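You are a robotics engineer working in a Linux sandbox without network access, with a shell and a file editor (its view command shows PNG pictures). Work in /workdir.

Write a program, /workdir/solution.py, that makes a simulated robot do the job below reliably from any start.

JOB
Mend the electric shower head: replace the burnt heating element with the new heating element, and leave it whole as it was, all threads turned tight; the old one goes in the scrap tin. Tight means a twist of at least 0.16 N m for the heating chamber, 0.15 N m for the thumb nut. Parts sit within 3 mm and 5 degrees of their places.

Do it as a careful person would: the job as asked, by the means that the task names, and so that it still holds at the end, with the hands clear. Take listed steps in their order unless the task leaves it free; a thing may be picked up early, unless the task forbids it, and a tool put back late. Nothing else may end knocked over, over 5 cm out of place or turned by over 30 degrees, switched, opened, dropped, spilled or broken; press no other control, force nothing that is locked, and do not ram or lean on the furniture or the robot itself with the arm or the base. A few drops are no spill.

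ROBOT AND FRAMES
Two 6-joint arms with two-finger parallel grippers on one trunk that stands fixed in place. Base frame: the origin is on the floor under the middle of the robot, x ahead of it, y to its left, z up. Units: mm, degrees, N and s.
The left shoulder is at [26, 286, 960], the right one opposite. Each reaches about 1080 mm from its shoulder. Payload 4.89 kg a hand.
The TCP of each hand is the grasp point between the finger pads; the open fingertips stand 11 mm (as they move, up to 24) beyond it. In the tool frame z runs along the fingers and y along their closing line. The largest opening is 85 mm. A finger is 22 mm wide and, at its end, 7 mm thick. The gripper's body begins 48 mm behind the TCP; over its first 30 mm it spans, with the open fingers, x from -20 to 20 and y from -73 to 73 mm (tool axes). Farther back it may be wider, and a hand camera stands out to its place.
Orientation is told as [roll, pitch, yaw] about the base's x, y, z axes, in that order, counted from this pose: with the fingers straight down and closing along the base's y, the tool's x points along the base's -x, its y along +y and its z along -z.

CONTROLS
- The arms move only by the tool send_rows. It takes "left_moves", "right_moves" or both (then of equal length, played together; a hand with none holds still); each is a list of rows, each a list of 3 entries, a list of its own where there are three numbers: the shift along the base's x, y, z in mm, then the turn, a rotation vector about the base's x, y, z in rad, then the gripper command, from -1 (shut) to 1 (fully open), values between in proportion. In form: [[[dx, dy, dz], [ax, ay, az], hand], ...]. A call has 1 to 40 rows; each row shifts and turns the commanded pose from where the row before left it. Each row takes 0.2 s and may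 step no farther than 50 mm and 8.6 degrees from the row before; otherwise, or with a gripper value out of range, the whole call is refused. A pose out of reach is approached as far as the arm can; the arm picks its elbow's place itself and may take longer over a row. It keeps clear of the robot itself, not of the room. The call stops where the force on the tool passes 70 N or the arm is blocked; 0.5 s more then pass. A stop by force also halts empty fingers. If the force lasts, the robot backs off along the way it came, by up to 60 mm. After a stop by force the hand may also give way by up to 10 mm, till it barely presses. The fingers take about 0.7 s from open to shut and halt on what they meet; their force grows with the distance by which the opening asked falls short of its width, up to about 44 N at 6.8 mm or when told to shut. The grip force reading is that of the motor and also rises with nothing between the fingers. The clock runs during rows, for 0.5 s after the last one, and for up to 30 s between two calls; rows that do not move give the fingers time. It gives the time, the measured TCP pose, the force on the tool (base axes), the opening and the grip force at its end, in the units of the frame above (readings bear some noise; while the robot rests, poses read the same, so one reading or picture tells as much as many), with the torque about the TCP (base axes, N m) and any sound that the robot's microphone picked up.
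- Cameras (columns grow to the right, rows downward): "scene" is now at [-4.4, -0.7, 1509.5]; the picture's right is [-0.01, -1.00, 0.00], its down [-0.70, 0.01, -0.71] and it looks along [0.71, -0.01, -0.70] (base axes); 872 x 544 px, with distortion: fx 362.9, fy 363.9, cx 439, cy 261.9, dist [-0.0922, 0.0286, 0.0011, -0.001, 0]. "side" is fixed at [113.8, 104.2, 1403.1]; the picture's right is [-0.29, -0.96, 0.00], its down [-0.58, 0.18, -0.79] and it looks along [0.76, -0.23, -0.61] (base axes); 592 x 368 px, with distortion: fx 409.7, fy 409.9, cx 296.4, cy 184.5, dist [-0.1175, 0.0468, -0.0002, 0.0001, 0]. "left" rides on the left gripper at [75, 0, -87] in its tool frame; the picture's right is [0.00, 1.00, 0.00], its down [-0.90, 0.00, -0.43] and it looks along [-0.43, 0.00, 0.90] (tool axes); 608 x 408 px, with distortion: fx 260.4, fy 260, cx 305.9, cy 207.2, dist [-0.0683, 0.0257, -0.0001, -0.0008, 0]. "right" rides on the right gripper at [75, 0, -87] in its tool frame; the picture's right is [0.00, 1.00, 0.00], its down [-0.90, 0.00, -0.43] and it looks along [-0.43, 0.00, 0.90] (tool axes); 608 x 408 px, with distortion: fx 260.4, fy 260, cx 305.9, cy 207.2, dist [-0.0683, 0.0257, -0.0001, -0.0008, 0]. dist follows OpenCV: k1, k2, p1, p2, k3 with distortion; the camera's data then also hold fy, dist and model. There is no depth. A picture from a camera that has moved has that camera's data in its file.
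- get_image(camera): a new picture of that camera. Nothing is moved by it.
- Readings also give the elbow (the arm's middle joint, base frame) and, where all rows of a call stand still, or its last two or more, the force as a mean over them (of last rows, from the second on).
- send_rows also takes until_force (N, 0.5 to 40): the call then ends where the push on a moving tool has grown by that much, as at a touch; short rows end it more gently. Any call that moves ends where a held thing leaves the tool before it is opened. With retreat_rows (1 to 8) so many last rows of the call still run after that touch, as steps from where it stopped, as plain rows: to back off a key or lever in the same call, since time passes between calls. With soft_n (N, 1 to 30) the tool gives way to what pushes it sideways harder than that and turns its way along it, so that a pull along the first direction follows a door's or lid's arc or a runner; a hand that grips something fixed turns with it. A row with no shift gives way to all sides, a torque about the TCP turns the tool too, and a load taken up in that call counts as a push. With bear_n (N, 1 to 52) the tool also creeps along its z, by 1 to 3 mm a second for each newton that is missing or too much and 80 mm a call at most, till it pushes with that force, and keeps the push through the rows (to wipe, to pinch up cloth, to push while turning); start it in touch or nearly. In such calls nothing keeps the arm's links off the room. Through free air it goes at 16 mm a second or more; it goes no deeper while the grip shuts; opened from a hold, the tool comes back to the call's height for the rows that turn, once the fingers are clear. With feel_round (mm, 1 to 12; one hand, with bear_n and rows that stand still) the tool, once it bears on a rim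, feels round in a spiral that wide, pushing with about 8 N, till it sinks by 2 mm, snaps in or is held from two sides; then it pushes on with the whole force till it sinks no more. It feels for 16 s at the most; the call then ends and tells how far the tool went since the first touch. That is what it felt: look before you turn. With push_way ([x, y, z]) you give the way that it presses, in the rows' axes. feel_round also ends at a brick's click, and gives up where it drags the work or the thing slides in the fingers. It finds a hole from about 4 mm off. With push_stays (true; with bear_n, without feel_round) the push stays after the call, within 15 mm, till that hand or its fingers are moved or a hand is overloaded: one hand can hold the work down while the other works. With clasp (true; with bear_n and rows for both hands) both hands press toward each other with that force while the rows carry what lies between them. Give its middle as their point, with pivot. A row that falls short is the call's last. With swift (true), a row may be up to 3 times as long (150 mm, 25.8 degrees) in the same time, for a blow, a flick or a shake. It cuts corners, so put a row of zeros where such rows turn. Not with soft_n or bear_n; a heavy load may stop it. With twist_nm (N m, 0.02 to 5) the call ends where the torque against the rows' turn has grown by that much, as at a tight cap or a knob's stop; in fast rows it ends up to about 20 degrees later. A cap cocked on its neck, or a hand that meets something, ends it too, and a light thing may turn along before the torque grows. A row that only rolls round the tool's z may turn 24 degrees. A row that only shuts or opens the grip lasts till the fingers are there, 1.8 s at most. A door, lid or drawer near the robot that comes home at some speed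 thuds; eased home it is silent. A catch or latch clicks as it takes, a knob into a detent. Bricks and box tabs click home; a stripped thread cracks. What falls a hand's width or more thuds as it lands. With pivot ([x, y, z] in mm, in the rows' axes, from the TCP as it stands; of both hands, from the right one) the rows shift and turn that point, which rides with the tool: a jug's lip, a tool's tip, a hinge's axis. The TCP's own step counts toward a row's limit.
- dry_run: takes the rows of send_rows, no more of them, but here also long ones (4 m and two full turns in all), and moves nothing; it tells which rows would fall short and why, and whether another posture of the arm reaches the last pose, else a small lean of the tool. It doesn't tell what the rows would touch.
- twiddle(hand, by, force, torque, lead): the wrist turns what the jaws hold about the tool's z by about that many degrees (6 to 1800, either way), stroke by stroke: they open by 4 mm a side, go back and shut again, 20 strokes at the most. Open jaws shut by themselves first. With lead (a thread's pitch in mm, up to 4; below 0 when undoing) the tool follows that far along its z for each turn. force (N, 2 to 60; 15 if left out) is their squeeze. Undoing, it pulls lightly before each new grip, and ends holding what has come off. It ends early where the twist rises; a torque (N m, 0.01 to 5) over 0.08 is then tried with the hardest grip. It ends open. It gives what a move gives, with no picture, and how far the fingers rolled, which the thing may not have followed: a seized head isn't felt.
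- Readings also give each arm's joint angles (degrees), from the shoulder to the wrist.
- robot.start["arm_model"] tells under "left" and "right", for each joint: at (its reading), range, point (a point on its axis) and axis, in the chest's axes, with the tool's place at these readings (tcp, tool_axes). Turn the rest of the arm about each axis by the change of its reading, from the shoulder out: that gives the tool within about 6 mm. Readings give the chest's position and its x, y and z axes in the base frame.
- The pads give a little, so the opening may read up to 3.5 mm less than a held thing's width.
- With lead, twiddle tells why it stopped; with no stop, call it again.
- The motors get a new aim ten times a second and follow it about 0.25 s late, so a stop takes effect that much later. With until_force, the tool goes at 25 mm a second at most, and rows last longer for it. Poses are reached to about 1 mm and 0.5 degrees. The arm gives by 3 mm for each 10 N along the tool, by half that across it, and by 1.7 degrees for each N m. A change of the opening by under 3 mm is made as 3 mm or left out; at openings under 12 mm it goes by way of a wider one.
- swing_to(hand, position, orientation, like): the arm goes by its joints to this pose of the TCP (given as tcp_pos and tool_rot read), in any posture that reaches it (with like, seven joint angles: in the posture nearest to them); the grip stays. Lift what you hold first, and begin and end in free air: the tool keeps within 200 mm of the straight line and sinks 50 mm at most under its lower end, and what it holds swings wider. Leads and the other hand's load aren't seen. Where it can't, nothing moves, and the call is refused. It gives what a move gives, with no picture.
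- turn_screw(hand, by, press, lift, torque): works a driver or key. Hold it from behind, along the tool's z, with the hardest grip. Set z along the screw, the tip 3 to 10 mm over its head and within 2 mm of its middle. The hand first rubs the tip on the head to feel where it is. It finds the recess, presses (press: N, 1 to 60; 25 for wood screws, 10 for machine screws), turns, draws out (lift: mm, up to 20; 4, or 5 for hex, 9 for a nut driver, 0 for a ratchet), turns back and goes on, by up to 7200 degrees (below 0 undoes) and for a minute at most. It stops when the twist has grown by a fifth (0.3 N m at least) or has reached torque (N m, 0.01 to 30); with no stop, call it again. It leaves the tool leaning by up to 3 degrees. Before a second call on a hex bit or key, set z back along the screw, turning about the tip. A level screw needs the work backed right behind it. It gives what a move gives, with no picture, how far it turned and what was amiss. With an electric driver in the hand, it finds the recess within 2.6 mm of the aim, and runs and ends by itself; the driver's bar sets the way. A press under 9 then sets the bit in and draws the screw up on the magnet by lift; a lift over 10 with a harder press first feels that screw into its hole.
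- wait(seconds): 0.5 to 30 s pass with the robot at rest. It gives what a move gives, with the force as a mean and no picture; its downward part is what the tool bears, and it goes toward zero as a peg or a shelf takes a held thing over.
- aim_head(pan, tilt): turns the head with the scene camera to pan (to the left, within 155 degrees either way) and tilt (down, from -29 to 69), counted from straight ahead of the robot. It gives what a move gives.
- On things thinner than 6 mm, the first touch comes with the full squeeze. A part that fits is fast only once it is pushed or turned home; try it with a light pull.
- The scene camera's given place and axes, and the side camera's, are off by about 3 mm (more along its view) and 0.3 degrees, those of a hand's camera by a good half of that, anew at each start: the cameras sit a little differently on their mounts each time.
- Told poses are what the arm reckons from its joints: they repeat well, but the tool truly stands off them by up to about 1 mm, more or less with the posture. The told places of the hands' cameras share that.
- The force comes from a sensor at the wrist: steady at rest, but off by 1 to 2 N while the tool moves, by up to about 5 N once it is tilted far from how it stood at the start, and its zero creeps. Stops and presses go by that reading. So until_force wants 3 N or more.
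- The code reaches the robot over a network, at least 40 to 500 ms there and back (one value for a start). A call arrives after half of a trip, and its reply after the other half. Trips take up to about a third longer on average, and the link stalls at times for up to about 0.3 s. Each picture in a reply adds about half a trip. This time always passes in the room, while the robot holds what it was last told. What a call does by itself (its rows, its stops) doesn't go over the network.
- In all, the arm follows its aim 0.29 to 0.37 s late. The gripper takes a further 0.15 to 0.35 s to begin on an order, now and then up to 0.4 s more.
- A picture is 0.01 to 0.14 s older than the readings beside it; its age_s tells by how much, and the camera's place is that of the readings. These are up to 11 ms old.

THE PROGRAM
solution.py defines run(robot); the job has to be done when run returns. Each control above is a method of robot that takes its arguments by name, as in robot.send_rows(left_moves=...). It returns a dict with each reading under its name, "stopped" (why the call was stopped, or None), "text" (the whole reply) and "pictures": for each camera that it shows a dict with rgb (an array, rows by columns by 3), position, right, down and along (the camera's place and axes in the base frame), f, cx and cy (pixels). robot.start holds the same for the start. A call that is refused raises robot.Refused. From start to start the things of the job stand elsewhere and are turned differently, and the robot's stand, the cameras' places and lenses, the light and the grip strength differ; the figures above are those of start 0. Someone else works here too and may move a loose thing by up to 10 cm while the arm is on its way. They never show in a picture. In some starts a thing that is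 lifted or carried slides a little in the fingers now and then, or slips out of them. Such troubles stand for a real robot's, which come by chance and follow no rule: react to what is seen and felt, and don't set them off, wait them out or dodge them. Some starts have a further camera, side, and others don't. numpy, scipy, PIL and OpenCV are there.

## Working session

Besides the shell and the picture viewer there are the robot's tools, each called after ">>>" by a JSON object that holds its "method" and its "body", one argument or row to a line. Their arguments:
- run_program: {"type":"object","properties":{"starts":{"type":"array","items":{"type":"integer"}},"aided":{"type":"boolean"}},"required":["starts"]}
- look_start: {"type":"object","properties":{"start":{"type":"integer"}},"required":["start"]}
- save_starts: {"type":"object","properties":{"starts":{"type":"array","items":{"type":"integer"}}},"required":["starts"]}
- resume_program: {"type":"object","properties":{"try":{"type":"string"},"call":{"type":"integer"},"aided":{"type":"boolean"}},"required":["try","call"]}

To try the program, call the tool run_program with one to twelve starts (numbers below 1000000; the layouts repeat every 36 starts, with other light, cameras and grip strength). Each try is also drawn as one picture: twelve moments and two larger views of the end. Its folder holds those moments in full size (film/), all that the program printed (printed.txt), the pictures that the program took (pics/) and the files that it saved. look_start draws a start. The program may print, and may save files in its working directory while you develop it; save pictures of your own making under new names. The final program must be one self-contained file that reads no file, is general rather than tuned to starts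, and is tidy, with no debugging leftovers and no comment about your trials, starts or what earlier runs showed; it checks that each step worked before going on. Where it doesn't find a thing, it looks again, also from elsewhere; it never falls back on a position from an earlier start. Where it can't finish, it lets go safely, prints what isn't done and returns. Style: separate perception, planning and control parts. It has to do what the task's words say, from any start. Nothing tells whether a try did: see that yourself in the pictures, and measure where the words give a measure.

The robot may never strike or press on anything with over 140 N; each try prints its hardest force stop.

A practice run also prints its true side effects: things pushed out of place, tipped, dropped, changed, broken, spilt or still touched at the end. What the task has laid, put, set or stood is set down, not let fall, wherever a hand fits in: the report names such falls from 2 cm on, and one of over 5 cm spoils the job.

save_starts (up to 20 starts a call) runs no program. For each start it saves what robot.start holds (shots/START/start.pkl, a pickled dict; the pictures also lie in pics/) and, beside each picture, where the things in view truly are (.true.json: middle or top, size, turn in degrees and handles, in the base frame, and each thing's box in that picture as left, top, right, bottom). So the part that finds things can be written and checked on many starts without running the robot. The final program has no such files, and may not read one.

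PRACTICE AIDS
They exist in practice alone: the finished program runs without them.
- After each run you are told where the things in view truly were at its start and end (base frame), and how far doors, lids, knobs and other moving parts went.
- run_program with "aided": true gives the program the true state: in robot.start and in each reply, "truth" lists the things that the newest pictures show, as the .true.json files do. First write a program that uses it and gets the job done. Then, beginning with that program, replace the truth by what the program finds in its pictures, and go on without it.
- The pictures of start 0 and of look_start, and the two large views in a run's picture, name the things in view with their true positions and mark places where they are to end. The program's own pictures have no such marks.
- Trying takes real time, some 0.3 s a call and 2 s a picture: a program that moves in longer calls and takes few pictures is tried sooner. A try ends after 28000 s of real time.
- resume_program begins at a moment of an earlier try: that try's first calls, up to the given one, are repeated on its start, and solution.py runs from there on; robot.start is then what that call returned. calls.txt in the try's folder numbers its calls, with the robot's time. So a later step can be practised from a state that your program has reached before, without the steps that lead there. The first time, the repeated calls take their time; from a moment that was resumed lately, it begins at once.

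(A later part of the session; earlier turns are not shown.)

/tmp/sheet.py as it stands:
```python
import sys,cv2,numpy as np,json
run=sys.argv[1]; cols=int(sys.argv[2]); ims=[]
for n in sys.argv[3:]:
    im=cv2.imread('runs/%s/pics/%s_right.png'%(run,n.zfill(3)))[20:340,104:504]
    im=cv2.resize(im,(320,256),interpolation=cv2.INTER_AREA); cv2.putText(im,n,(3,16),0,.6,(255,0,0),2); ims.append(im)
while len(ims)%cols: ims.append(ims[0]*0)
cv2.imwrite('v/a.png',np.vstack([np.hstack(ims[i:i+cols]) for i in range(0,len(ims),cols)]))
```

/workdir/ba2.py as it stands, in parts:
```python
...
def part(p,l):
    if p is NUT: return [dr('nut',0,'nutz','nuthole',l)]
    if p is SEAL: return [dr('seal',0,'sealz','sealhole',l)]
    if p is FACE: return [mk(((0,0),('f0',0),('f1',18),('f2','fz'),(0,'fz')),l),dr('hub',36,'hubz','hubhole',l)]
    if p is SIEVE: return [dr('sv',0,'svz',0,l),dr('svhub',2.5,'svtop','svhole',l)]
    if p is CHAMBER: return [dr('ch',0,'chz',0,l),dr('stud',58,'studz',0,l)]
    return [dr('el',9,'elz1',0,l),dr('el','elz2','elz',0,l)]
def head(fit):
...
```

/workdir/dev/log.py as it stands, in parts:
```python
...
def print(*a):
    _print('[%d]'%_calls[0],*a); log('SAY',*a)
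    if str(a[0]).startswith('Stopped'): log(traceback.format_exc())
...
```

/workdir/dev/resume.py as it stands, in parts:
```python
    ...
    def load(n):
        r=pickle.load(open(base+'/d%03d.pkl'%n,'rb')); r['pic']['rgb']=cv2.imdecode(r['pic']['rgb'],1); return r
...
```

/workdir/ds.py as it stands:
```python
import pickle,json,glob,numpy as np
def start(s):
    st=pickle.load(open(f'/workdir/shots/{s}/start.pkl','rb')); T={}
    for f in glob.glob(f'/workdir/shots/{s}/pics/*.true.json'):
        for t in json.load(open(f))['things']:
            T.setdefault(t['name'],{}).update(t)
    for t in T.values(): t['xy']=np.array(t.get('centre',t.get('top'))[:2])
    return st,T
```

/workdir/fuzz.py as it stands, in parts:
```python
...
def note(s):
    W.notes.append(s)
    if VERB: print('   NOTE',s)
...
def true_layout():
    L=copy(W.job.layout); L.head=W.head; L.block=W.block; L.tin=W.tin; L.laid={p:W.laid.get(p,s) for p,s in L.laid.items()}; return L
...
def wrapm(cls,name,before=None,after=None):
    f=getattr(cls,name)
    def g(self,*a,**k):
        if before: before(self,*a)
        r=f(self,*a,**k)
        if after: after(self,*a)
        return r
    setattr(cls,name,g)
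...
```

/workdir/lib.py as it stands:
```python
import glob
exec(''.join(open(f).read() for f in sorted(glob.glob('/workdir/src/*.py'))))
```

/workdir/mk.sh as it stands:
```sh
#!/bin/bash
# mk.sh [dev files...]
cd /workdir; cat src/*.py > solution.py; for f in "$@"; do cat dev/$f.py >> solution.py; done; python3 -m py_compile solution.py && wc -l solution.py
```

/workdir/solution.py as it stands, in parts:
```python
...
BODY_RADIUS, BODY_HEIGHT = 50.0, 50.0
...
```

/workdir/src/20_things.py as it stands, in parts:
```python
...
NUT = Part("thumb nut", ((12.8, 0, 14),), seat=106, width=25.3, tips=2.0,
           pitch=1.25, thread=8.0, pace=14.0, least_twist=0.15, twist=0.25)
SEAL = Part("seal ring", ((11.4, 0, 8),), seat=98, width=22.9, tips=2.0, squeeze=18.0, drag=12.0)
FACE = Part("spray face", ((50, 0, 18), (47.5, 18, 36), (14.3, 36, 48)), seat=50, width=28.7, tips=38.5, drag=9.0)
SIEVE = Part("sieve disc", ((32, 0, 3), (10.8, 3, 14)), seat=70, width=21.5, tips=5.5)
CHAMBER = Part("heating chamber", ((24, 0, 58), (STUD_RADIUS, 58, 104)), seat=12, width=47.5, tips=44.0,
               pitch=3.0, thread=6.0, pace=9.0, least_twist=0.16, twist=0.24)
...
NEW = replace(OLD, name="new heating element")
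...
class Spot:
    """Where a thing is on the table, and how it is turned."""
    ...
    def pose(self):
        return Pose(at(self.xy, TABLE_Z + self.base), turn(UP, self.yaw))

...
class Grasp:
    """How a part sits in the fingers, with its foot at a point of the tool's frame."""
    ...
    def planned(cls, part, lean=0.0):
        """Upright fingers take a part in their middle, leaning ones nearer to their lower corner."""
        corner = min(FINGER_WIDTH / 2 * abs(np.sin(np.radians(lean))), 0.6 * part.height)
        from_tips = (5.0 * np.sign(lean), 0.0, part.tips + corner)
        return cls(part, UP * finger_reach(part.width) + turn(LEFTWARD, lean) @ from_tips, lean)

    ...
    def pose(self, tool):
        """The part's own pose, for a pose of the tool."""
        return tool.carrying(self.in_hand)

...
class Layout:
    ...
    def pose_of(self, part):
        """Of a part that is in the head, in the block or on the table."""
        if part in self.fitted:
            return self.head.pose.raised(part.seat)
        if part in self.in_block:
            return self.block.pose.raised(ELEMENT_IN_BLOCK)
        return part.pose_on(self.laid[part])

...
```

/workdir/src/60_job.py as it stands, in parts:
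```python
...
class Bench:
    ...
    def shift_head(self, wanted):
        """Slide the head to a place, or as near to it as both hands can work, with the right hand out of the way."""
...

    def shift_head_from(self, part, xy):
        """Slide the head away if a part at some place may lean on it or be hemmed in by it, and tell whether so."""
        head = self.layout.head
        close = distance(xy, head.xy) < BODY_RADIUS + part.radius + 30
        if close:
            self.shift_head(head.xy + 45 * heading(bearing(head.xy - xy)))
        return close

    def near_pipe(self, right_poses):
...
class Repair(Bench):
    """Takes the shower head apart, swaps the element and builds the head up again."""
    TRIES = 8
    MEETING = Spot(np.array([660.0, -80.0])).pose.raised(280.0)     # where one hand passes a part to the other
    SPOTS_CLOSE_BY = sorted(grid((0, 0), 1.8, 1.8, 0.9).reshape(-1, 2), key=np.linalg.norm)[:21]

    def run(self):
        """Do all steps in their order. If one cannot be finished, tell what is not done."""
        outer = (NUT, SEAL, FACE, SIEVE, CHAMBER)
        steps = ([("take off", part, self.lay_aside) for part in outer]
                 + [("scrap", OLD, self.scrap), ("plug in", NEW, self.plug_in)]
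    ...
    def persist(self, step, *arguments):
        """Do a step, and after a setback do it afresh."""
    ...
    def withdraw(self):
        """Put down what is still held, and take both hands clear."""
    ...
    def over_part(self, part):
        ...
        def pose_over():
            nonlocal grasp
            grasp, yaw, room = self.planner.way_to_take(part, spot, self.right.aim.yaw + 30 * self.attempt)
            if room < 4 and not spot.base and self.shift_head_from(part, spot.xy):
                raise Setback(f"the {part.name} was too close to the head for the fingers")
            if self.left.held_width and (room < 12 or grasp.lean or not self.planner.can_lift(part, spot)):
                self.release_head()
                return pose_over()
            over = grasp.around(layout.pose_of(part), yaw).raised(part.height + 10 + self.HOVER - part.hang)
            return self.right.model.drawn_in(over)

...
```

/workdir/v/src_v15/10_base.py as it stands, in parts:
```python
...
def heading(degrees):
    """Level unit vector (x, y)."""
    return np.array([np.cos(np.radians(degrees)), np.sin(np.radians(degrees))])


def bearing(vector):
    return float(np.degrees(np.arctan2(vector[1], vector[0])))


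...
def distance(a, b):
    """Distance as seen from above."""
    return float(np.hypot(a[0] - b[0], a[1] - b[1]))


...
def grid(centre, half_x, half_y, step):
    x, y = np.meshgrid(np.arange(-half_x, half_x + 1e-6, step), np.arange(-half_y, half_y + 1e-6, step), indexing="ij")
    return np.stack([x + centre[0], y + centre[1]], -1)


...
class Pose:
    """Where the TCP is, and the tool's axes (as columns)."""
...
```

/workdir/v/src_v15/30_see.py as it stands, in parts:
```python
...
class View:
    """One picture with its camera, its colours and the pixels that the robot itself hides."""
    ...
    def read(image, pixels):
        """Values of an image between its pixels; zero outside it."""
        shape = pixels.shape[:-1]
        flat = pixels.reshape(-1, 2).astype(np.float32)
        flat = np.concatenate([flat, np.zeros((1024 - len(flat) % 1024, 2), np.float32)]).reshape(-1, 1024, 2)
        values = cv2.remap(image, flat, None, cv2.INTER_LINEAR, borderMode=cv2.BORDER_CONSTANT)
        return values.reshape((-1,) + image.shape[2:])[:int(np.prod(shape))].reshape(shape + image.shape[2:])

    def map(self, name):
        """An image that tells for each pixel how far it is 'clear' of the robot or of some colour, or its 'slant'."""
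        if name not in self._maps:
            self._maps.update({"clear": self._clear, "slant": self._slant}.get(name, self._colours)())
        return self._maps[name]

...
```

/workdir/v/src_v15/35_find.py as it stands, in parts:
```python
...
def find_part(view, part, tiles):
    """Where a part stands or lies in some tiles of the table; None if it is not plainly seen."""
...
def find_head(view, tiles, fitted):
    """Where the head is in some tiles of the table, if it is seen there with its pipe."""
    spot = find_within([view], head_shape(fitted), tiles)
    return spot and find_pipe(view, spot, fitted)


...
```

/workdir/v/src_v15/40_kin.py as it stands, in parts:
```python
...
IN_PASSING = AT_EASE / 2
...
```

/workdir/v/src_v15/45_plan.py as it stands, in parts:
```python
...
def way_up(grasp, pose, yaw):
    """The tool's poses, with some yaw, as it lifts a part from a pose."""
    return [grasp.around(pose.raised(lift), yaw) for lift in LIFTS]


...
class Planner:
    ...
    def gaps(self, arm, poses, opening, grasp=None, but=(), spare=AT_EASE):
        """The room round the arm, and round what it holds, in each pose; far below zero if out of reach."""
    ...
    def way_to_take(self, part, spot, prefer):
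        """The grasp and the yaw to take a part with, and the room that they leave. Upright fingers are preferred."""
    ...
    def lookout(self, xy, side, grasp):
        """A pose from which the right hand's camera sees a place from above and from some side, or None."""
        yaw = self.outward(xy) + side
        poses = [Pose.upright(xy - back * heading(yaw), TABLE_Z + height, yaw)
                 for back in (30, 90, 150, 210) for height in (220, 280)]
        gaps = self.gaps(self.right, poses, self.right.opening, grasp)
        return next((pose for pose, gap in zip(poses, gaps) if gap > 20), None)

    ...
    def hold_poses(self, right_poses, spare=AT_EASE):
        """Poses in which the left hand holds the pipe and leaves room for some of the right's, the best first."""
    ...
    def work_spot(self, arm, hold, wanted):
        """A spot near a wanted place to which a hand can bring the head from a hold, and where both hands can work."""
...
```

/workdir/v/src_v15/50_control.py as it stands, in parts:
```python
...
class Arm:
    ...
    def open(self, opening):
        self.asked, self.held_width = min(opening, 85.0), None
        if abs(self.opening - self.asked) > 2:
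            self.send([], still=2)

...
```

View /workdir/v/a.png

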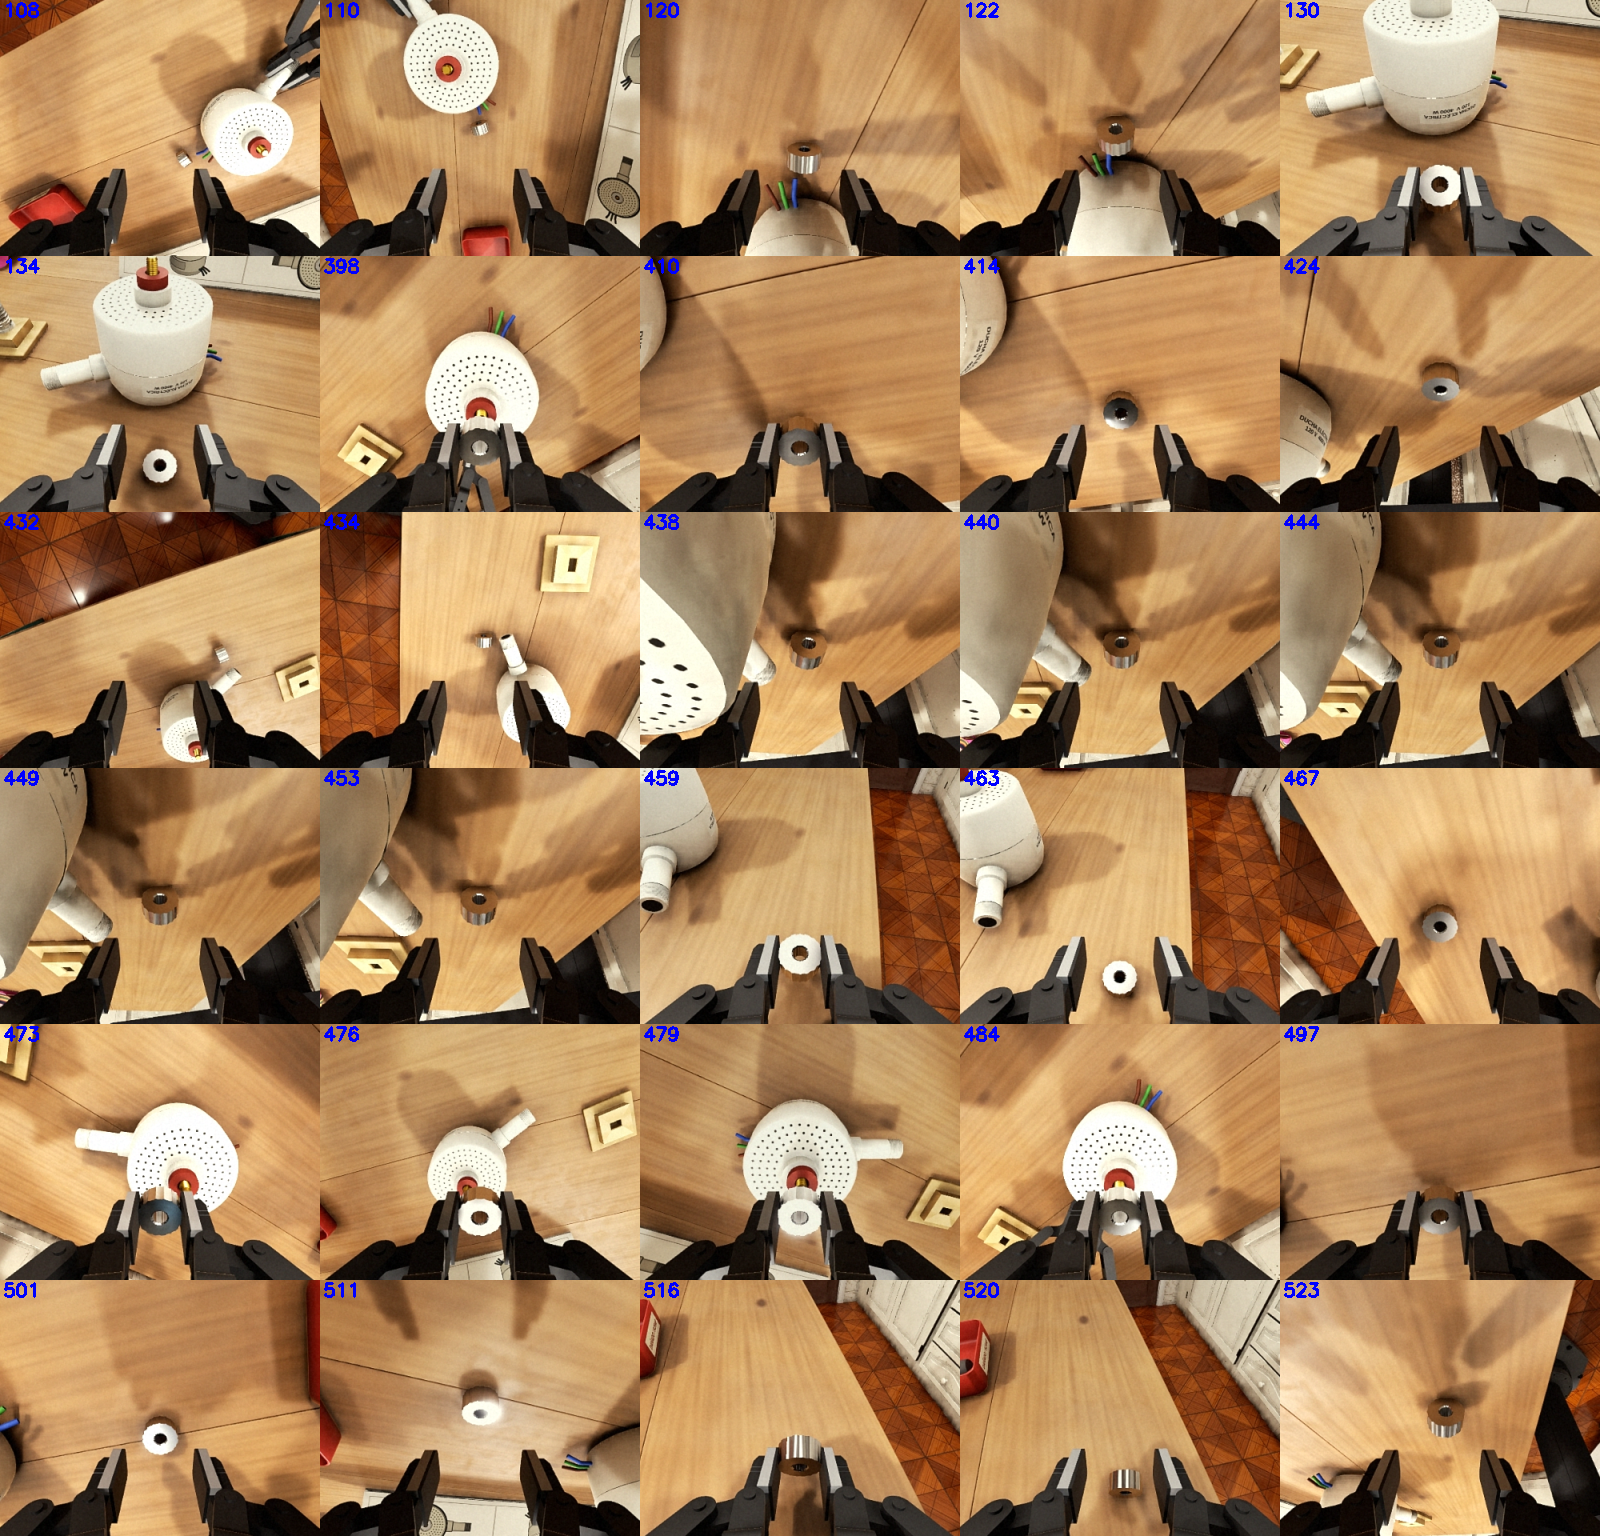

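```bash
cd /workdir; cat dev/resume.py; ls runs/046_start914/pics/*right.png | sed 's/.*\///;s/_right.png//' | tr '\n' ' '; for n in 432 434 438 440 444 449 453; do python3 -c "
import json,numpy as np;j=json.load(open('runs/046_start915/pics/${n}_right.json'));print($n,{k:np.round(j[k],2).tolist() for k in ('position','along','right')})"; done
```

```text
# ---------------- dev: go on from a slip in an earlier try ----------------
import glob
def run(robot):
    sys.path.insert(0,'/workdir'); import ds
    plan=eval(open('/workdir/dev/resume_plan.txt').read()); base='/workdir/runs/'+plan['try']
    start=dict(ds.start(int(plan['try'].rsplit('start')[-1])%36)[0]); start.update(robot.start)
    class R:
        Refused=robot.Refused
        def __getattr__(s,n): return start if n=='start' else getattr(robot,n)
    job=Repair(R()); L=job.layout; P={p.name:p for p in PARTS}
    def load(n):
        r=pickle.load(open(base+'/d%03d.pkl'%n,'rb')); r['pic']['rgb']=cv2.imdecode(r['pic']['rgb'],1); return r
    rs=[load(n) for n in range(1,plan['pic']+1)]; r=rs[-1]
    L.table.add([View(q['pic'],{h:(Pose(a[0],a[1]),*a[2:]) for h,a in q['arms'].items()},q['camera'] if q['camera'] in q['arms'] else None) for q in rs if 'survey' in q['where'] or q['where']==''])
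    L.head,L.block,L.tin=Spot(*r['head']),Spot(*r['block']),Spot(*r['tin']); L.map_clutter(); job.rig.mount=r['mount']
    L.fitted=[P[n] for n in r['fitted']]; L.laid={P[n]:Spot(x) for n,x in r['laid'].items()}
    if r['hold']: job.left.held_width=21.0; job.left.asked=0.0
    job.survey=lambda:None
    if plan.get('only'):
        for name,deliver in plan['only']: job.persist(job.bring,P[name],getattr(job,deliver))
        return job.withdraw()
    job.run()
000 006 009 011 014 016 019 023 027 034 038 105 109 111 118 123 126 133 137 141 148 152 156 194 199 202 209 213 216 224 229 234 238 256 259 265 295 298 304 311 314 320 327 330 336 409 413 417 424 431 434 439 502 432 {'position': [537.3, -180.5, 1049.1], 'along': [0.38, 0.2, -0.9], 'right': [-0.45, 0.89, 0.0]}
434 {'position': [520.3, 19.5, 1048.3], 'along': [0.35, -0.25, -0.9], 'right': [0.58, 0.82, -0.0]}
438 {'position': [718.5, -96.9, 847.1], 'along': [-0.71, 0.42, -0.56], 'right': [-0.51, -0.86, -0.0]}
440 {'position': [708.2, -111.6, 847.8], 'along': [-0.66, 0.49, -0.56], 'right': [-0.6, -0.8, -0.0]}
444 {'position': [708.6, -109.5, 847.2], 'along': [-0.67, 0.48, -0.56], 'right': [-0.58, -0.81, -0.0]}
449 {'position': [705.4, -115.0, 848.0], 'along': [-0.64, 0.51, -0.57], 'right': [-0.62, -0.78, 0.0]}
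453 {'position': [711.3, -107.0, 847.5], 'along': [-0.69, 0.45, -0.57], 'right': [-0.55, -0.83, 0.0]}
```

```bash
cd /workdir; cat fuzz.py
```

```text
"""Kinematic stand-in for the robot: runs the whole job with true perception, to find planner dead ends."""
import sys,pickle,glob,time,traceback,os,ds
os.environ['OMP_NUM_THREADS']=os.environ['OPENBLAS_NUM_THREADS']='1'
import lib
from lib import *
MAPS=pickle.load(open('v/maps.pkl','rb')); W=None; VERB=False
def caller(n=2):
    f=sys._getframe(n)
    while f.f_code.co_name=='g': f=f.f_back
    return f.f_code.co_name
def where():
    f=sys._getframe(1); names=[]; part=''
    while f:
        if isinstance(f.f_locals.get('self'),Repair) and f.f_code.co_name not in('run','<lambda>','persist','bring'): names.append(f.f_code.co_name)
        if isinstance(f.f_locals.get('part'),Part): part=f.f_locals['part'].name.split()[-1 if 'element' not in f.f_locals['part'].name else 0]+':'
        f=f.f_back
    return part+'/'.join(names[::-1])
def note(s):
    W.notes.append(s)
    if VERB: print('   NOTE',s)
lib.print=lambda s:note(s[:70]+' @'+W.last)
class World: pass
class SimArm(Arm):
    def __init__(s,rig,hand):
        s.rig,s.hand=rig,hand; s.model=Kinematics(rig.readings,hand); s._pose=Arm.pose.fget(s); s._opening=85.; s.aim,s.asked,s.held_width=s._pose,85.,None
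    pose=property(lambda s:s._pose); opening=property(lambda s:s._opening); lift=twist=0.0
    def tare(s): pass
    def ease(s): pass
    def open(s,o):
        s.asked=s._opening=min(o,85.); s.held_width=None
    def grip(s,width,squeeze=0.): s._opening=s.held_width=width; return True
    def tug(s): return caller()!='unscrew'
    def nudge(s,height,step=1.5,still=2):
        s.rig.heard='snap'
        if height>0: s.send([(UP*height,np.zeros(3))])
    def feel(s,goal,force,step=5.):
        touch=force in(3.5,4.0)
        r=s.follow(s.model.glide(s.aim,goal.raised(9) if touch else goal,15.))
        return touch or bool(r)
    def send(s,steps,still=0,**o):
        poses=[]; p=s.aim; W.last=where()
        for a,b in steps: p=Pose(p.position+a,Rotation.from_rotvec(b).as_matrix()@p.axes); poses.append(p)
        if not poses: return None
        W.rows+=len(poses); pos,ax=np.array([q.position for q in poses]),np.array([q.axes for q in poses])
        ok=s.model.reaches(pos,ax,np.array([0,0,1,0,-12,0])); n=len(poses) if ok.all() else int(np.argmin(ok)); why=None if ok.all() else 'out of reach'
        if n:
            c,r=s.model.balls(pos[:n],ax[:n],s._opening,W.job.grasp if s.hand=='right' and s.held_width else None); other=s.rig.arms['left' if s.hand=='right' else 'right']
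            g=gaps_to_balls(c,r,*other.balls())
            if g.min()<3 and 'stand_up' not in W.last: n=int(np.argmax(g<3)); why='meets other arm'
            if n:
                g=gaps_to_posts(c[:n],r,W.hard).min()
                if g<0: note('HIT leaflet %.0f %s @%s'%(g,s.hand,W.last))
                if caller(3)=='move' and caller(4) in('go','go_left','near_pipe','survey'):
                    g=gaps_to_posts(c[:n],r,true_layout().posts()).min()
                    if g<-3: note('HIT thing %.0f %s @%s'%(g,s.hand,W.last))
                s.aim=poses[n-1]; s._pose=s.aim.shifted(W.rng.normal(0,.35,3))
        if VERB: print(s.hand[0],W.last,len(poses),s.aim.position.round(),round(s.aim.yaw),why or '')
        if why: note('STOP %s %s @%s'%(s.hand,why,W.last)); s.aim=s._pose
        return why
_wt=Planner.way_to_take
def _wt2(self,part,spot,prefer):
    r=_wt(self,part,spot,prefer)
    if VERB: print('   TAKE',part.name,spot.xy.round(),round(spot.yaw),spot.tilt,'head',self.layout.head.xy.round(),'lean',r[0].lean,'yaw %.0f room %.1f'%r[1:])
    return r
Planner.way_to_take=_wt2
def true_layout():
    L=copy(W.job.layout); L.head=W.head; L.block=W.block; L.tin=W.tin; L.laid={p:W.laid.get(p,s) for p,s in L.laid.items()}; return L
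class SimView:
    def __init__(s,pose): s.tool=pose
    def past(s,g): return s
    between=past
    def sees(s,xy):
        if s.tool is None: return True
        l=s.tool.local(at(xy,TABLE_Z+20))-(75,0,-87); z=l@(-.43,0,.9); return z>0 and abs(l[1]/z)<1.1 and -.75<l@(-.9,0,-.43)/z<.42
class SimRig(Rig):
    def __init__(s,robot): s.readings=dict(robot); s.arms={h:SimArm(s,h) for h in('left','right')}; s.heard=''; s.mount=None
    def first_views(s): return [SimView(None)]
    def look(s,c): return SimView(s.arms[c].pose if c=='right' else None)
    def face(s,xy): pass
lib.Rig=SimRig
def seen(spot): return Spot(spot.xy+W.rng.normal(0,.5,2),spot.yaw+W.rng.normal(0,.5),spot.tilt%180)
def thing(shape):
    if shape in(BLOCK,SLOT,SPARE): return W.block
    if shape is TIN: return W.tin
    for d in(SHAPES,LYING_SHAPES):
        for p,sh in d.items():
            if sh is shape: return W.laid.get(p)
    return W.head
def f_near(view,shape,guess):
    t=thing(shape); return replace(seen(t),tilt=guess.tilt) if t and distance(t.xy,guess.xy)<9 and view.sees(t.xy) else None
def f_in(t,views,tiles): return seen(t) if t and len(tiles) and np.abs(np.array(tiles)-t.xy).max(1).min()<36 and any(v.sees(t.xy) for v in views) else None
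lib.find_near=f_near; lib.find_within=lambda v,sh,tiles,others=():f_in(thing(sh),v,tiles); lib.find_head=lambda v,tiles,f:f_in(W.head,[v],tiles)
lib.find_part=lambda v,p,tiles:f_in(W.laid.get(p),[v],tiles); lib.calibrate=lambda v,h,f:(seen(W.head),None); lib.find_held=lambda v,g:g
lib.find_on_face=lambda *a:None; lib.find_seated=lambda v,h,p:None if caller()=='locate' else 0.; lib.lies_in_tin=lambda v,t:OLD not in W.laid
def add(self,views):
    self.seen,self.wood,self.floor=W.map; _add(self,[])
_add=TableMap.add; TableMap.add=add
def spin(self,part):
    self.regrip(part,0.,clockwise=False); self.right.roll(self.right.roll_room()[0]*W.rng.random())
Repair.screw_on=spin
def wrapm(cls,name,before=None,after=None):
    f=getattr(cls,name)
    def g(self,*a,**k):
        if before: before(self,*a)
        r=f(self,*a,**k)
        if after: after(self,*a)
        return r
    setattr(cls,name,g)
def put(self,top):
    if caller(3)=='lay_aside': W.laid[self.grasp.part]=copy(self.layout.laid[self.grasp.part])
wrapm(Repair,'let_go',before=put)
def carried(self,top):
    if caller(3)=='fetch_head':
        h=self.layout.head; note('carried %.0f mm %.0f deg'%(distance(h.xy,W.head.xy),wrap(h.yaw-W.head.yaw))); W.head=copy(h)
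wrapm(Repair,'let_go',before=carried)
wrapm(Repair,'close_on',after=lambda self,g,p:W.laid.pop(g.part,None))
def drawn(self):
    if self.left.held_width and caller(3)=='shift_head':
        new=Spot(self.left.pose.point(W.in_left.position)[:2],W.head.yaw+wrap(self.left.pose.yaw-W.left_yaw)); note(('slip: ' if distance(new.xy,W.head.xy)<47 and W.wedge else '')+'drew %.0f mm %.0f deg'%(distance(new.xy,W.head.xy),wrap(new.yaw-W.head.yaw))); W.head=new
def held(self,pose): W.in_left=Pose(self.left.pose.local(W.head.pose.position),None); W.left_yaw=self.left.pose.yaw
wrapm(Bench,'release_head',before=drawn); wrapm(Bench,'close_on_pipe',after=held)
def free_place(xy,radius,but,least,most):
    L=true_layout(); posts=np.concatenate([L.posts(but),L.table.clutter]); 
    if but==('head',): posts=posts[np.linalg.norm(posts[:,:2]-xy,axis=1)>100]
    if but==('block',) or but==('tin',): posts=posts[np.linalg.norm(posts[:,:2]-xy,axis=1)>77]
    if W.job.left.held_width:
        c,r=W.job.left.balls(); low=c[:,2]-r<TABLE_Z+60; posts=np.concatenate([posts,np.column_stack([c[low,:2],r[low],r[low]])])
    for _ in range(40):
        new=xy+heading(W.rng.uniform(0,360))*W.rng.uniform(least,most)
        if (np.linalg.norm(posts[:,:2]-new,axis=1)-posts[:,2]).min()>radius+W.margin and L.table.room_at(new)[0]>radius*.7+15: return new
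    return xy
def meddle(key):
    def f(self,*a):
        k=key if key!='part' else a[0]
        if W.move==k or W.move=='block' and k is NEW and NEW in self.layout.in_block:
            t={'head':W.head,'tin':W.tin,'block':W.block}.get(W.move) or W.laid.get(k)
            if t:
                r={'head':62,'tin':70,'block':48}.get(W.move) or k.radius
                new=free_place(t.xy,r,(W.move,),60,100); note('moved %s %s>%s'%(getattr(W.move,'name',W.move),t.xy.round(),new.round())); t.xy=new; W.move=None
    return f
wrapm(Repair,'over_part',before=meddle('part')); wrapm(Repair,'scrap',before=meddle('tin')); wrapm(Bench,'hold_head',before=meddle('head'))
def slipping(name):
    def f(self,part):
        if W.slip==(name,part):
            W.slip=None; right=self.right; self.rise(self.layout.tallest+HEADROOM+self.grasp.foot[2]); xy=free_place(right.pose.position[:2],max(part.radius,part.height/2*(part in LYING_SHAPES)),(),0,130)
            if W.wedge:
                a=W.head.yaw+W.rng.choice([-1,1])*W.rng.uniform(30,150); ly=not part.stands or part in(*RINGS,CHAMBER) and W.rng.random()<.5; way=W.rng.choice([0,90,180,270])
                r=part.radius if not ly or way%180 else 7 if part in RINGS else 29 if way==0 else 75*(part is CHAMBER) or 31
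                W.laid[part]=Spot(W.head.xy+heading(a)*(50+r),a+way,90*ly); right.held_width=None; note('slip %s at %d lying %s way %d'%(part.name,wrap(a-W.head.yaw),ly,way)); raise Setback('slipped')
            if np.any(xy!=right.pose.position[:2]):
                W.laid[part]=Spot(xy,W.rng.uniform(0,360),90*(not part.stands or part in RINGS or part is CHAMBER and W.rng.random()<.5)); right.held_width=None
                note('slip %s %s lying %s'%(part.name,xy.round(),W.laid[part].tilt)); raise Setback('slipped')
    return f
for n in('lay_aside','put_on','scrap','plug_in'): wrapm(Repair,n,before=slipping(n))
def flip(self,*a):
    if W.flip and self.grasp.part is NUT: W.flip=False; self.start_over(NUT,'slipped',True)
wrapm(Repair,'lower_into_place',before=flip)
wrapm(Repair,'lay_aside',before=lambda self,p:self.grasp.lean and note('slip: lean %d'%self.grasp.lean+' '*len(W.notes)))
_starts={}
def one(seed,jitter,trouble):
    global W
    W=World(); rng=W.rng=np.random.default_rng(seed); keys=sorted(MAPS); s=keys[seed%len(keys)]; m=MAPS[s]; W.notes=[]; W.rows=0; W.last=''; W.laid={}; W.margin=8
    if s not in _starts: _starts[s]={k:v for k,v in ds.start(s%36)[0].items() if k!='pictures'}
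    seen_,wood,floor=(m[k].astype(float) for k in('seen','wood','floor'))
    for k,r in(('head',105),('tin',100)):
        near=(np.linalg.norm(TableMap.CELLS-m[k][0],axis=2)<r)&(floor<.4*seen_); wood[near]=seen_[near]
    W.map=seen_,wood,floor
    W.head,W.block,W.tin=(Spot(m[k][0]+rng.uniform(-1,1,2)*jitter*a,m[k][1]+rng.uniform(-1,1)*jitter*b) for k,a,b in(('head',1,1),('block',1,1),('tin',.7,1)))
    tag=''
    if jitter==7:
        n=np.array(m['T']['woven napkin']['xy'][:2]); th=-45 if n[1]>200 else -90; t=np.array([rng.uniform(455,665),rng.uniform(-345,-168)]); y=rng.uniform(-77,72)
        W.head=Spot(n+turn(UP,th)[:2,:2]@t,y+th+180); tag='%d %s %s %.0f'%(th,(turn(UP,-th)[:2,:2]@-n).round(),t.round(),y)
    lf=m['T'].get('leaflet'); W.hard=np.zeros((0,4)) if not lf else np.array([(*Spot(lf['xy'],lf['yaw']).point(a,-72+.55*z,0)[:2],4,TABLE_Z+z) for a in range(-185,186,20) for z in range(15,266,25)])
    W.move=W.slip=None
    if trouble==1: W.move=[NUT,SEAL,FACE,SIEVE,CHAMBER,'head','head','head','tin','block'][rng.integers(10)]
    W.wedge=trouble==5
    if trouble==6: W.move="head"
    if trouble in(2,5): W.slip=[(n,p) for n in('lay_aside','put_on') for p in PARTS[:5]].__add__([('scrap',OLD),('plug_in',NEW)])[rng.integers(12)]
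    if trouble==3: W.slip=[(n,p) for n in('lay_aside','put_on') for p in RINGS][rng.integers(4)]
    W.flip=trouble==4
    t=time.time(); W.job=Repair(_starts[s]); W.job.run()
    bad=any(n.startswith('Stopped') for n in W.notes); odd=[n for n in W.notes if not n.startswith(('Setback: slipped',)) and 'not where it had been' not in n and 'too close' not in n]
    out=[]
    for n in odd:
        if n not in out: out.append(n)
    print('FAIL' if bad else 'warn' if any(not n.startswith(('moved','slip')) for n in odd) else 'ok  ',seed,'L%d'%(s%36),tag,'%.0fs'%(time.time()-t),W.rows,' | '.join(out),flush=True)
if __name__=='__main__':
    a,b,jitter,trouble=map(int,sys.argv[1:5]); VERB=a+1==b
    for seed in range(a,b): one(seed,jitter,trouble)
```

```bash
cd /workdir; cat lib.py; cat > /tmp/t915.py <<'E'
import sys,json,pickle; sys.path.insert(0,'/workdir')
import ds, lib, cv2
from lib import *
start=ds.start(915%36)[0]
def view(n):
    j=json.load(open('runs/046_start915/pics/%d_right.json'%n)); j['rgb']=cv2.imread('runs/046_start915/pics/%d_right.png'%n)[...,::-1]
    r,d,a=(np.array(j[k]) for k in('right','down','along'))
    axes=np.array([r,d,a]).T@np.array([[0,1,0],[-.9,0,-.43],[-.43,0,.9]]); p=Pose(np.array(j['position'])-axes@(75,0,-87),axes)
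    return View(j,{'right':(p,49.3,np.zeros((0,3)),np.zeros(0))},'right')
tiles=grid((660,-50),60,60,60).reshape(-1,2)
for n in(432,434,473,479):
    v=view(n); s=find_part(v,NUT,tiles); h=find_head(v,grid((720,-30),0,0,60).reshape(-1,2),[NEW,CHAMBER,SIEVE,FACE,SEAL])
    print(n,s,h,v.tool.position.round(),round(v.tool.yaw))
for n in(438,440,444,449,453):
    v=view(n); print(n,v.tool.position.round(),round(v.tool.yaw))
E
python3 /tmp/t915.py; python3 /tmp/sheet.py 046_start914 4 330 336 409 413 417 424 431 434
```

```text
import glob
exec(''.join(open(f).read() for f in sorted(glob.glob('/workdir/src/*.py'))))
432 Spot(xy=array([604.46842942, -44.73279286]), yaw=np.float64(-32.60753415043412), tilt=90, base=0.0) Spot(xy=array([722.58348023, -32.30958459]), yaw=np.float64(167.2695181794779), tilt=0, base=0.0) [ 604. -147.  962.] 27
434 Spot(xy=array([606.44306727, -38.02082847]), yaw=np.float64(-34.51038682263108), tilt=90, base=0.0) Spot(xy=array([720.07387546, -31.5649996 ]), yaw=np.float64(166.95850063623797), tilt=0, base=0.0) [581. -24. 961.] -35
473 None Spot(xy=array([738.80055065, -35.11536347]), yaw=np.float64(160.1840991089486), tilt=0, base=0.0) [722. -30. 899.] -102
479 None Spot(xy=array([740.35470548, -40.51993252]), yaw=np.float64(159.5025175235828), tilt=0, base=0.0) [740. -38. 897.] 70
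438 [625. -42. 810.] -210
440 [621. -47. 810.] -217
444 [621. -47. 810.] -216
449 [621. -48. 810.] -218
453 [621. -48. 809.] -213
```

View /workdir/v/a.png

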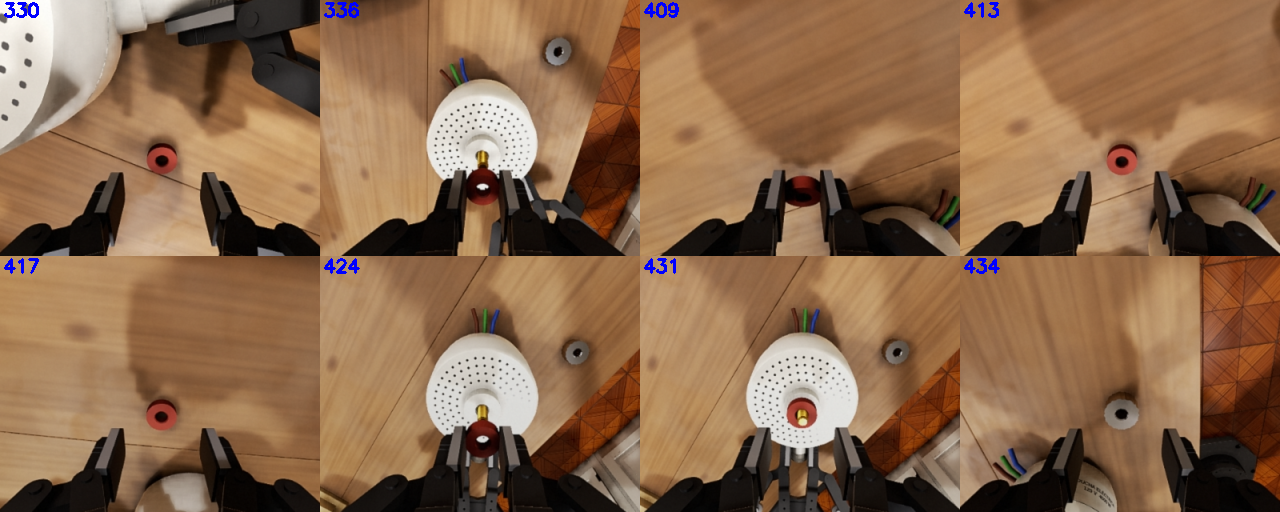

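```bash
cd /workdir; cat > /tmp/t915b.py <<'E'
import sys,json,pickle; sys.path.insert(0,'/workdir')
import ds, lib, cv2
from lib import *
start=ds.start(915%36)[0]
class R: pass
R.start=start
job=Repair(R()); L=job.layout
L.head=Spot(np.array([721.5,-32.]),167.); L.block=Spot(np.array([589.,113]),-36); L.tin=Spot(np.array([1004.,-253]),-39); L.fitted=[NEW,CHAMBER,SIEVE,FACE,SEAL]; L.in_block=[]
job.rig.readings.update(left_tcp_pos=[450,420,1080],left_tool_rot=[0,0,0],right_tcp_pos=[581,-24,961],right_tool_rot=[0,0,-35],right_gripper_width=49.3)
spot=L.laid[NUT]=Spot(np.array([605.,-41]),-33.,90)
P=job.planner; pose=L.pose_of(NUT)
for lean in (-60,90,-90,60,120,-120):
    g=Grasp.planned(NUT,lean); yaw=pose.yaw+180*(lean<0)
    t,*l=way_up(g,pose,yaw); ps=[t,*map(job.right.model.drawn_in,l)]
    print(lean,yaw,P.gaps(job.right,ps,49.3,None,(NUT,)).round(1),P.gaps(job.right,ps,49.3,None,(NUT,'head')).round(1),t.position.round())
print(P.way_to_take(NUT,spot,0))
E
python3 /tmp/t915b.py
```

```text
-60 147.0 [-17.2  -9.5   7.1  36.5  50. ] [50. 50. 50. 50. 50.] [618. -49. 769.]
90 -32.99999999999999 [-11.6 -11.3  13.7  41.6  50. ] [50. 50. 50. 50. 50.] [608. -43. 772.]
-90 147.0 [-11.6 -11.3  13.7  41.6  50. ] [50. 50. 50. 50. 50.] [608. -43. 772.]
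60 -32.99999999999999 [-17.2  -9.5   7.1  36.5  50. ] [50. 50. 50. 50. 50.] [618. -49. 769.]
120 -32.99999999999999 [-11.8  -9.8   9.5  46.7  50. ] [50. 50. 50. 50. 50.] [598. -36. 769.]
-120 147.0 [-11.8  -9.8   9.5  46.7  50. ] [50. 50. 50. 50. 50.] [598. -36. 769.]
(Grasp(part=Part(name='thumb nut', steps=((12.8, 0, 14),), seat=106, width=25.3, tips=2.0, squeeze=0.0, pitch=1.25, thread=8.0, pace=14.0, least_twist=0.15, twist=0.25, drag=0.0, stands=True), foot=array([-11.5066642 ,   0.        ,  25.10691836]), lean=-60.0, spin=0.0), 147.0, -17.236103714677576)
```

```bash
cd /workdir; cat fz.sh; nproc; python3 - <<'E'
s=open('fuzz.py').read()
a="wrapm(Repair,'close_on',after=lambda self,g,p:W.laid.pop(g.part,None))"
b=a+'''
def cramped(self,g,p):
    if g.part in W.laid:
        P=copy(self.planner); P.layout=true_layout(); ps=way_up(g,p,self.right.aim.yaw)[:3]
        r,r2=(P.gaps(self.right,ps,self.right.opening,None,but,IN_PASSING*0).min() for but in((g.part,),(g.part,'head')))
        if r<0: note('CRAMP %.0f (%.0f w/o head) lean %d d %.0f'%(r,r2,g.lean,distance(p.position,W.head.xy)))
wrapm(Repair,'close_on',before=cramped)'''
assert a in s
if 'CRAMP' not in s: open('fuzz.py','w').write(s.replace(a,b))
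E
time ./fz.sh 0 150 0 3 base3; grep -c CRAMP /tmp/fz_base3* v/fz_base3* 2>/dev/null
```

```text
#!/bin/bash
# fz.sh from to jitter trouble [name]
cd /workdir; export OMP_NUM_THREADS=1 OPENBLAS_NUM_THREADS=1; m=$(( ($1+$2)/2 )); n=${5:-f}
python3 fuzz.py $1 $m $3 $4 > /tmp/${n}a.txt 2>&1 & python3 fuzz.py $m $2 $3 $4 > /tmp/${n}b.txt 2>&1; wait
cat /tmp/${n}a.txt /tmp/${n}b.txt > /tmp/$n.txt; cut -c1-4 /tmp/$n.txt | sort | uniq -c | tr '\n' ' '; echo; grep -v '^ok' /tmp/$n.txt | sed -E 's/Not done[^@]*//; s/Setback: //g; s/the (right|left) hand/\1/g; s#/g/#/#g; s#/g\b##g' | cut -c1-${W:-300}
2
Still running in the background as job /tmp/bash_jobs.1000/18bbf80e5d78 (pid 23670).
```

```bash
cat /tmp/bash_jobs.1000/18bbf80e5d78/stdout | cut -c1-260 | tail -50
```

```text
#!/bin/bash
# fz.sh from to jitter trouble [name]
cd /workdir; export OMP_NUM_THREADS=1 OPENBLAS_NUM_THREADS=1; m=$(( ($1+$2)/2 )); n=${5:-f}
python3 fuzz.py $1 $m $3 $4 > /tmp/${n}a.txt 2>&1 & python3 fuzz.py $m $2 $3 $4 > /tmp/${n}b.txt 2>&1; wait
cat /tmp/${n}a.txt /tmp/${n}b.txt > /tmp/$n.txt; cut -c1-4 /tmp/$n.txt | sort | uniq -c | tr '\n' ' '; echo; grep -v '^ok' /tmp/$n.txt | sed -E 's/Not done[^@]*//; s/Setback: //g; s/the (right|left) hand/\1/g; s#/g/#/#g; s#/g\b##g' | cut -c1-${W:-300}
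2
      1 FAIL     122 ok        27 warn 
warn 2 L2  6s 1347 slip thumb nut [ 766. -199.] lying 90 | drew 36 mm 12 deg | slip: lean -60     | drew 14 mm 0 deg
warn 10 L10  6s 1226 slip thumb nut [862. -71.] lying 90 | CRAMP -8 (50 w/o head) lean 90 d 101 | slip: lean 90    | slip: lean -60    
warn 13 L13  8s 1260 slip thumb nut [ 852. -134.] lying 90 | drew 44 mm 0 deg | slip: lean 90     | slip: lean -60     
FAIL 17 L17  3s 455 slip thumb nut [895.  14.] lying 90 | right has no free way. @nut:pick_up/over_part/hover/pose_over/release_head/go_left | right has no free way. @get_clear/release_head/go_left | Stopped: right has no free way. @get_clear/release_head/go_l
warn 21 L27  8s 1388 slip seal ring [ 540. -644.] lying 90 | CRAMP -7 (26 w/o head) lean -90 d 102 | slip: lean -90    | slip: lean -60     | slip: lean 35     
warn 28 L23  7s 1276 slip seal ring [ 836. -203.] lying 90 | drew 45 mm 0 deg | CRAMP -8 (-8 w/o head) lean -60 d 114 | slip: lean -60     
warn 29 L24  8s 1311 slip thumb nut [ 706. -194.] lying 90 | drew 45 mm 12 deg | slip: lean -60    
warn 30 L25  8s 1313 slip thumb nut [ 780. -126.] lying 90 | drew 23 mm 0 deg | slip: lean 120     | slip: lean -60     
warn 35 L30  9s 1255 slip thumb nut [ 780. -162.] lying 90 | drew 45 mm 0 deg | slip: lean -60    
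warn 36 L14  11s 1323 slip thumb nut [ 963. -220.] lying 90 | CRAMP -17 (9 w/o head) lean 120 d 105 | slip: lean 120    | slip: lean -60    
warn 37 L21  8s 1309 slip thumb nut [ 856. -264.] lying 90 | drew 45 mm 0 deg | slip: lean -60    
warn 41 L27  8s 1344 slip thumb nut [ 381. -631.] lying 90 | drew 45 mm 0 deg | slip: lean -60    
warn 44 L30  9s 1278 slip thumb nut [ 868. -138.] lying 90 | drew 45 mm 0 deg | slip: lean 90     | slip: lean -60     
warn 51 L3  8s 1316 slip thumb nut [ 536. -480.] lying 90 | drew 46 mm 0 deg | slip: lean -60    
warn 57 L9  13s 1362 slip thumb nut [771.  59.] lying 90 | drew 46 mm 0 deg | slip: lean 90     | slip: lean -60     
warn 63 L15  5s 1180 slip thumb nut [ 766. -100.] lying 90 | drew 45 mm 0 deg | slip: lean -60    
warn 80 L27  9s 1432 slip thumb nut [ 485. -670.] lying 90 | drew 45 mm 0 deg | slip: lean -60    
warn 84 L14  8s 1244 slip thumb nut [ 976. -227.] lying 90 | CRAMP -7 (-7 w/o head) lean -60 d 126 | slip: lean -60   
warn 87 L25  8s 1236 slip thumb nut [ 794. -135.] lying 90 | drew 37 mm 0 deg | slip: lean -60    
warn 97 L1  10s 1331 slip seal ring [ 699. -171.] lying 90 | drew 45 mm 0 deg | slip: lean -60    
warn 98 L2  7s 1297 slip thumb nut [708. -86.] lying 90 | slip: lean -60   | drew 14 mm -0 deg
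warn 121 L20  13s 1333 slip thumb nut [842. 100.] lying 90 | drew 46 mm 0 deg | slip: lean 120     | slip: lean -60     
warn 124 L23  7s 1254 slip seal ring [ 838. -219.] lying 90 | drew 45 mm 0 deg | CRAMP -9 (-9 w/o head) lean -60 d 129 | slip: lean -60     
warn 127 L26  9s 1359 slip thumb nut [809.  20.] lying 90 | drew 47 mm 0 deg | slip: lean 90     | slip: lean -60     
warn 128 L27  9s 1356 slip seal ring [ 390. -636.] lying 90 | drew 46 mm 0 deg | slip: lean 90     | slip: lean -60     
warn 145 L1  10s 1264 slip thumb nut [673. -15.] lying 90 | drew 30 mm 0 deg | slip: lean -60    
warn 146 L2  6s 1375 slip seal ring [ 874. -282.] lying 90 | slip: lean 90   | slip: lean -60    | drew 15 mm 0 deg
warn 148 L4  7s 1316 slip seal ring [ 773. -279.] lying 90 | drew 45 mm 0 deg | slip: lean 90     | slip: lean -60     
```

```bash
cd /workdir; cat >> /tmp/t915b.py <<'E'
look=P.lookout(L.tin.xy,0,None)
hp=P.hold_poses([look]); print(len(hp))
job.left.aim=hp[0]
s=P.work_spot(job.left,hp[0],L.head.xy+45*heading(bearing(L.head.xy-spot.xy))); print(s)
L.head=s; print(P.way_to_take(NUT,spot,0)[1:],P.way_to_take(NUT,spot,0)[0].lean)
E
python3 /tmp/t915b.py | tail -3; grep -h "cannot reach\|no place" /tmp/*.txt | wc -l
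```

```text
-120 147.0 [-11.8  -9.8   9.5  46.7  50. ] [50. 50. 50. 50. 50.] [598. -36. 769.]
(Grasp(part=Part(name='thumb nut', steps=((12.8, 0, 14),), seat=106, width=25.3, tips=2.0, squeeze=0.0, pitch=1.25, thread=8.0, pace=14.0, least_twist=0.15, twist=0.25, drag=0.0, stands=True), foot=array([-11.5066642 ,   0.        ,  25.10691836]), lean=-60.0, spin=0.0), 147.0, -17.236103714677576)
46
10Traceback (most recent call last):
  File "/tmp/t915b.py", line 20, in <module>
    s=P.work_spot(job.left,hp[0],L.head.xy+45*heading(bearing(L.head.xy-spot.xy))); print(s)
  File "<string>", line 1319, in work_spot
  File "<string>", line 1001, in room_at
    raise RuntimeError('input and output rank must be > 0')
RuntimeError: input and output rank must be > 0
```

```bash
cd /workdir; cp solution.py v/solution_v16.py; rm -rf v/src_v16; cp -r src v/src_v16; python3 - <<'E'
def sub(f,a,b):
    s=open(f).read(); assert s.count(a)==1,(f,a); open(f,'w').write(s.replace(a,b))
f='src/60_job.py'
sub(f,'''    def shift_head_from(self, part, xy):
        """Slide the head away if a part at some place may lean on it or be hemmed in by it, and tell whether so."""
        head = self.layout.head
        close = distance(xy, head.xy) < BODY_RADIUS + part.radius + 30
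        if close:
            self.shift_head(head.xy + 45 * heading(bearing(head.xy - xy)))
        return close
''','''    def shift_head_from(self, part, xy, gap=30.0):
        """Slide the head away if a part at some place is within a gap of it, and tell whether it has gone."""
        before = self.layout.head.xy
        if distance(xy, before) < BODY_RADIUS + part.radius + gap:
            with suppress(Failure):
                self.shift_head(before + 45 * heading(bearing(before - xy)))
        return distance(self.layout.head.xy, before) > 5
''')
sub(f,'if room < 4 and not spot.base and self.shift_head_from(part, spot.xy):','if room < 4 and not spot.base and self.shift_head_from(part, spot.xy, 30.0 if room > 0 else 60.0):')
sub(f,'TRIES = 8','TRIES = 12')
E
awk 'length>120' src/*.py; for s in 10 21 36 28 84 124 17; do python3 fuzz.py $s $((s+1)) 0 3 | tail -1 | cut -c1-330; done
```

```text
warn 10 L10  9s 1226 slip thumb nut [862. -71.] lying 90 | drew 46 mm 0 deg | slip: lean 90     | slip: lean -60     
warn 21 L27  10s 1346 slip seal ring [ 540. -644.] lying 90 | drew 45 mm -0 deg | slip: lean -90     | slip: lean -60     
warn 36 L14  7s 1268 slip thumb nut [ 963. -220.] lying 90 | drew 45 mm 0 deg | slip: lean 120     | slip: lean -60     
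warn 28 L23  7s 1324 slip seal ring [ 836. -203.] lying 90 | drew 45 mm 0 deg | drew 44 mm 0 deg | CRAMP -8 (-8 w/o head) lean -60 d 155 | slip: lean -60       
warn 84 L14  9s 1244 slip thumb nut [ 976. -227.] lying 90 | CRAMP -7 (-7 w/o head) lean -60 d 126 | slip: lean -60   
warn 124 L23  7s 1254 slip seal ring [ 838. -219.] lying 90 | drew 45 mm 0 deg | CRAMP -9 (-9 w/o head) lean -60 d 129 | slip: lean -60     
FAIL 17 L17  5s 648 slip thumb nut [895.  14.] lying 90 | drew 44 mm 0 deg | CRAMP -999 (-999 w/o head) lean -60 d 161 | STOP right out of reach @nut:pick_up/g/g/close_on | Setback: the fingers met something over the thumb nut. @nut:pick_up/g/g/close_on | CRAMP -999 (-999 w/o head) lean -60 d 160 | Stopped: the fingers met somet
```

```bash
cd /workdir; cat > dev/shift.py <<'E'


# ---------------- dev: slide the head far, to see whether that is told as a side effect ----------------
def run(robot):
    job=Repair(robot); job.persist(job.survey); h=job.layout.head
    job.shift_head(h.xy+np.array([-30.,-75.])); job.withdraw()
E
./mk.sh shift
```

```text
2193 solution.py
```

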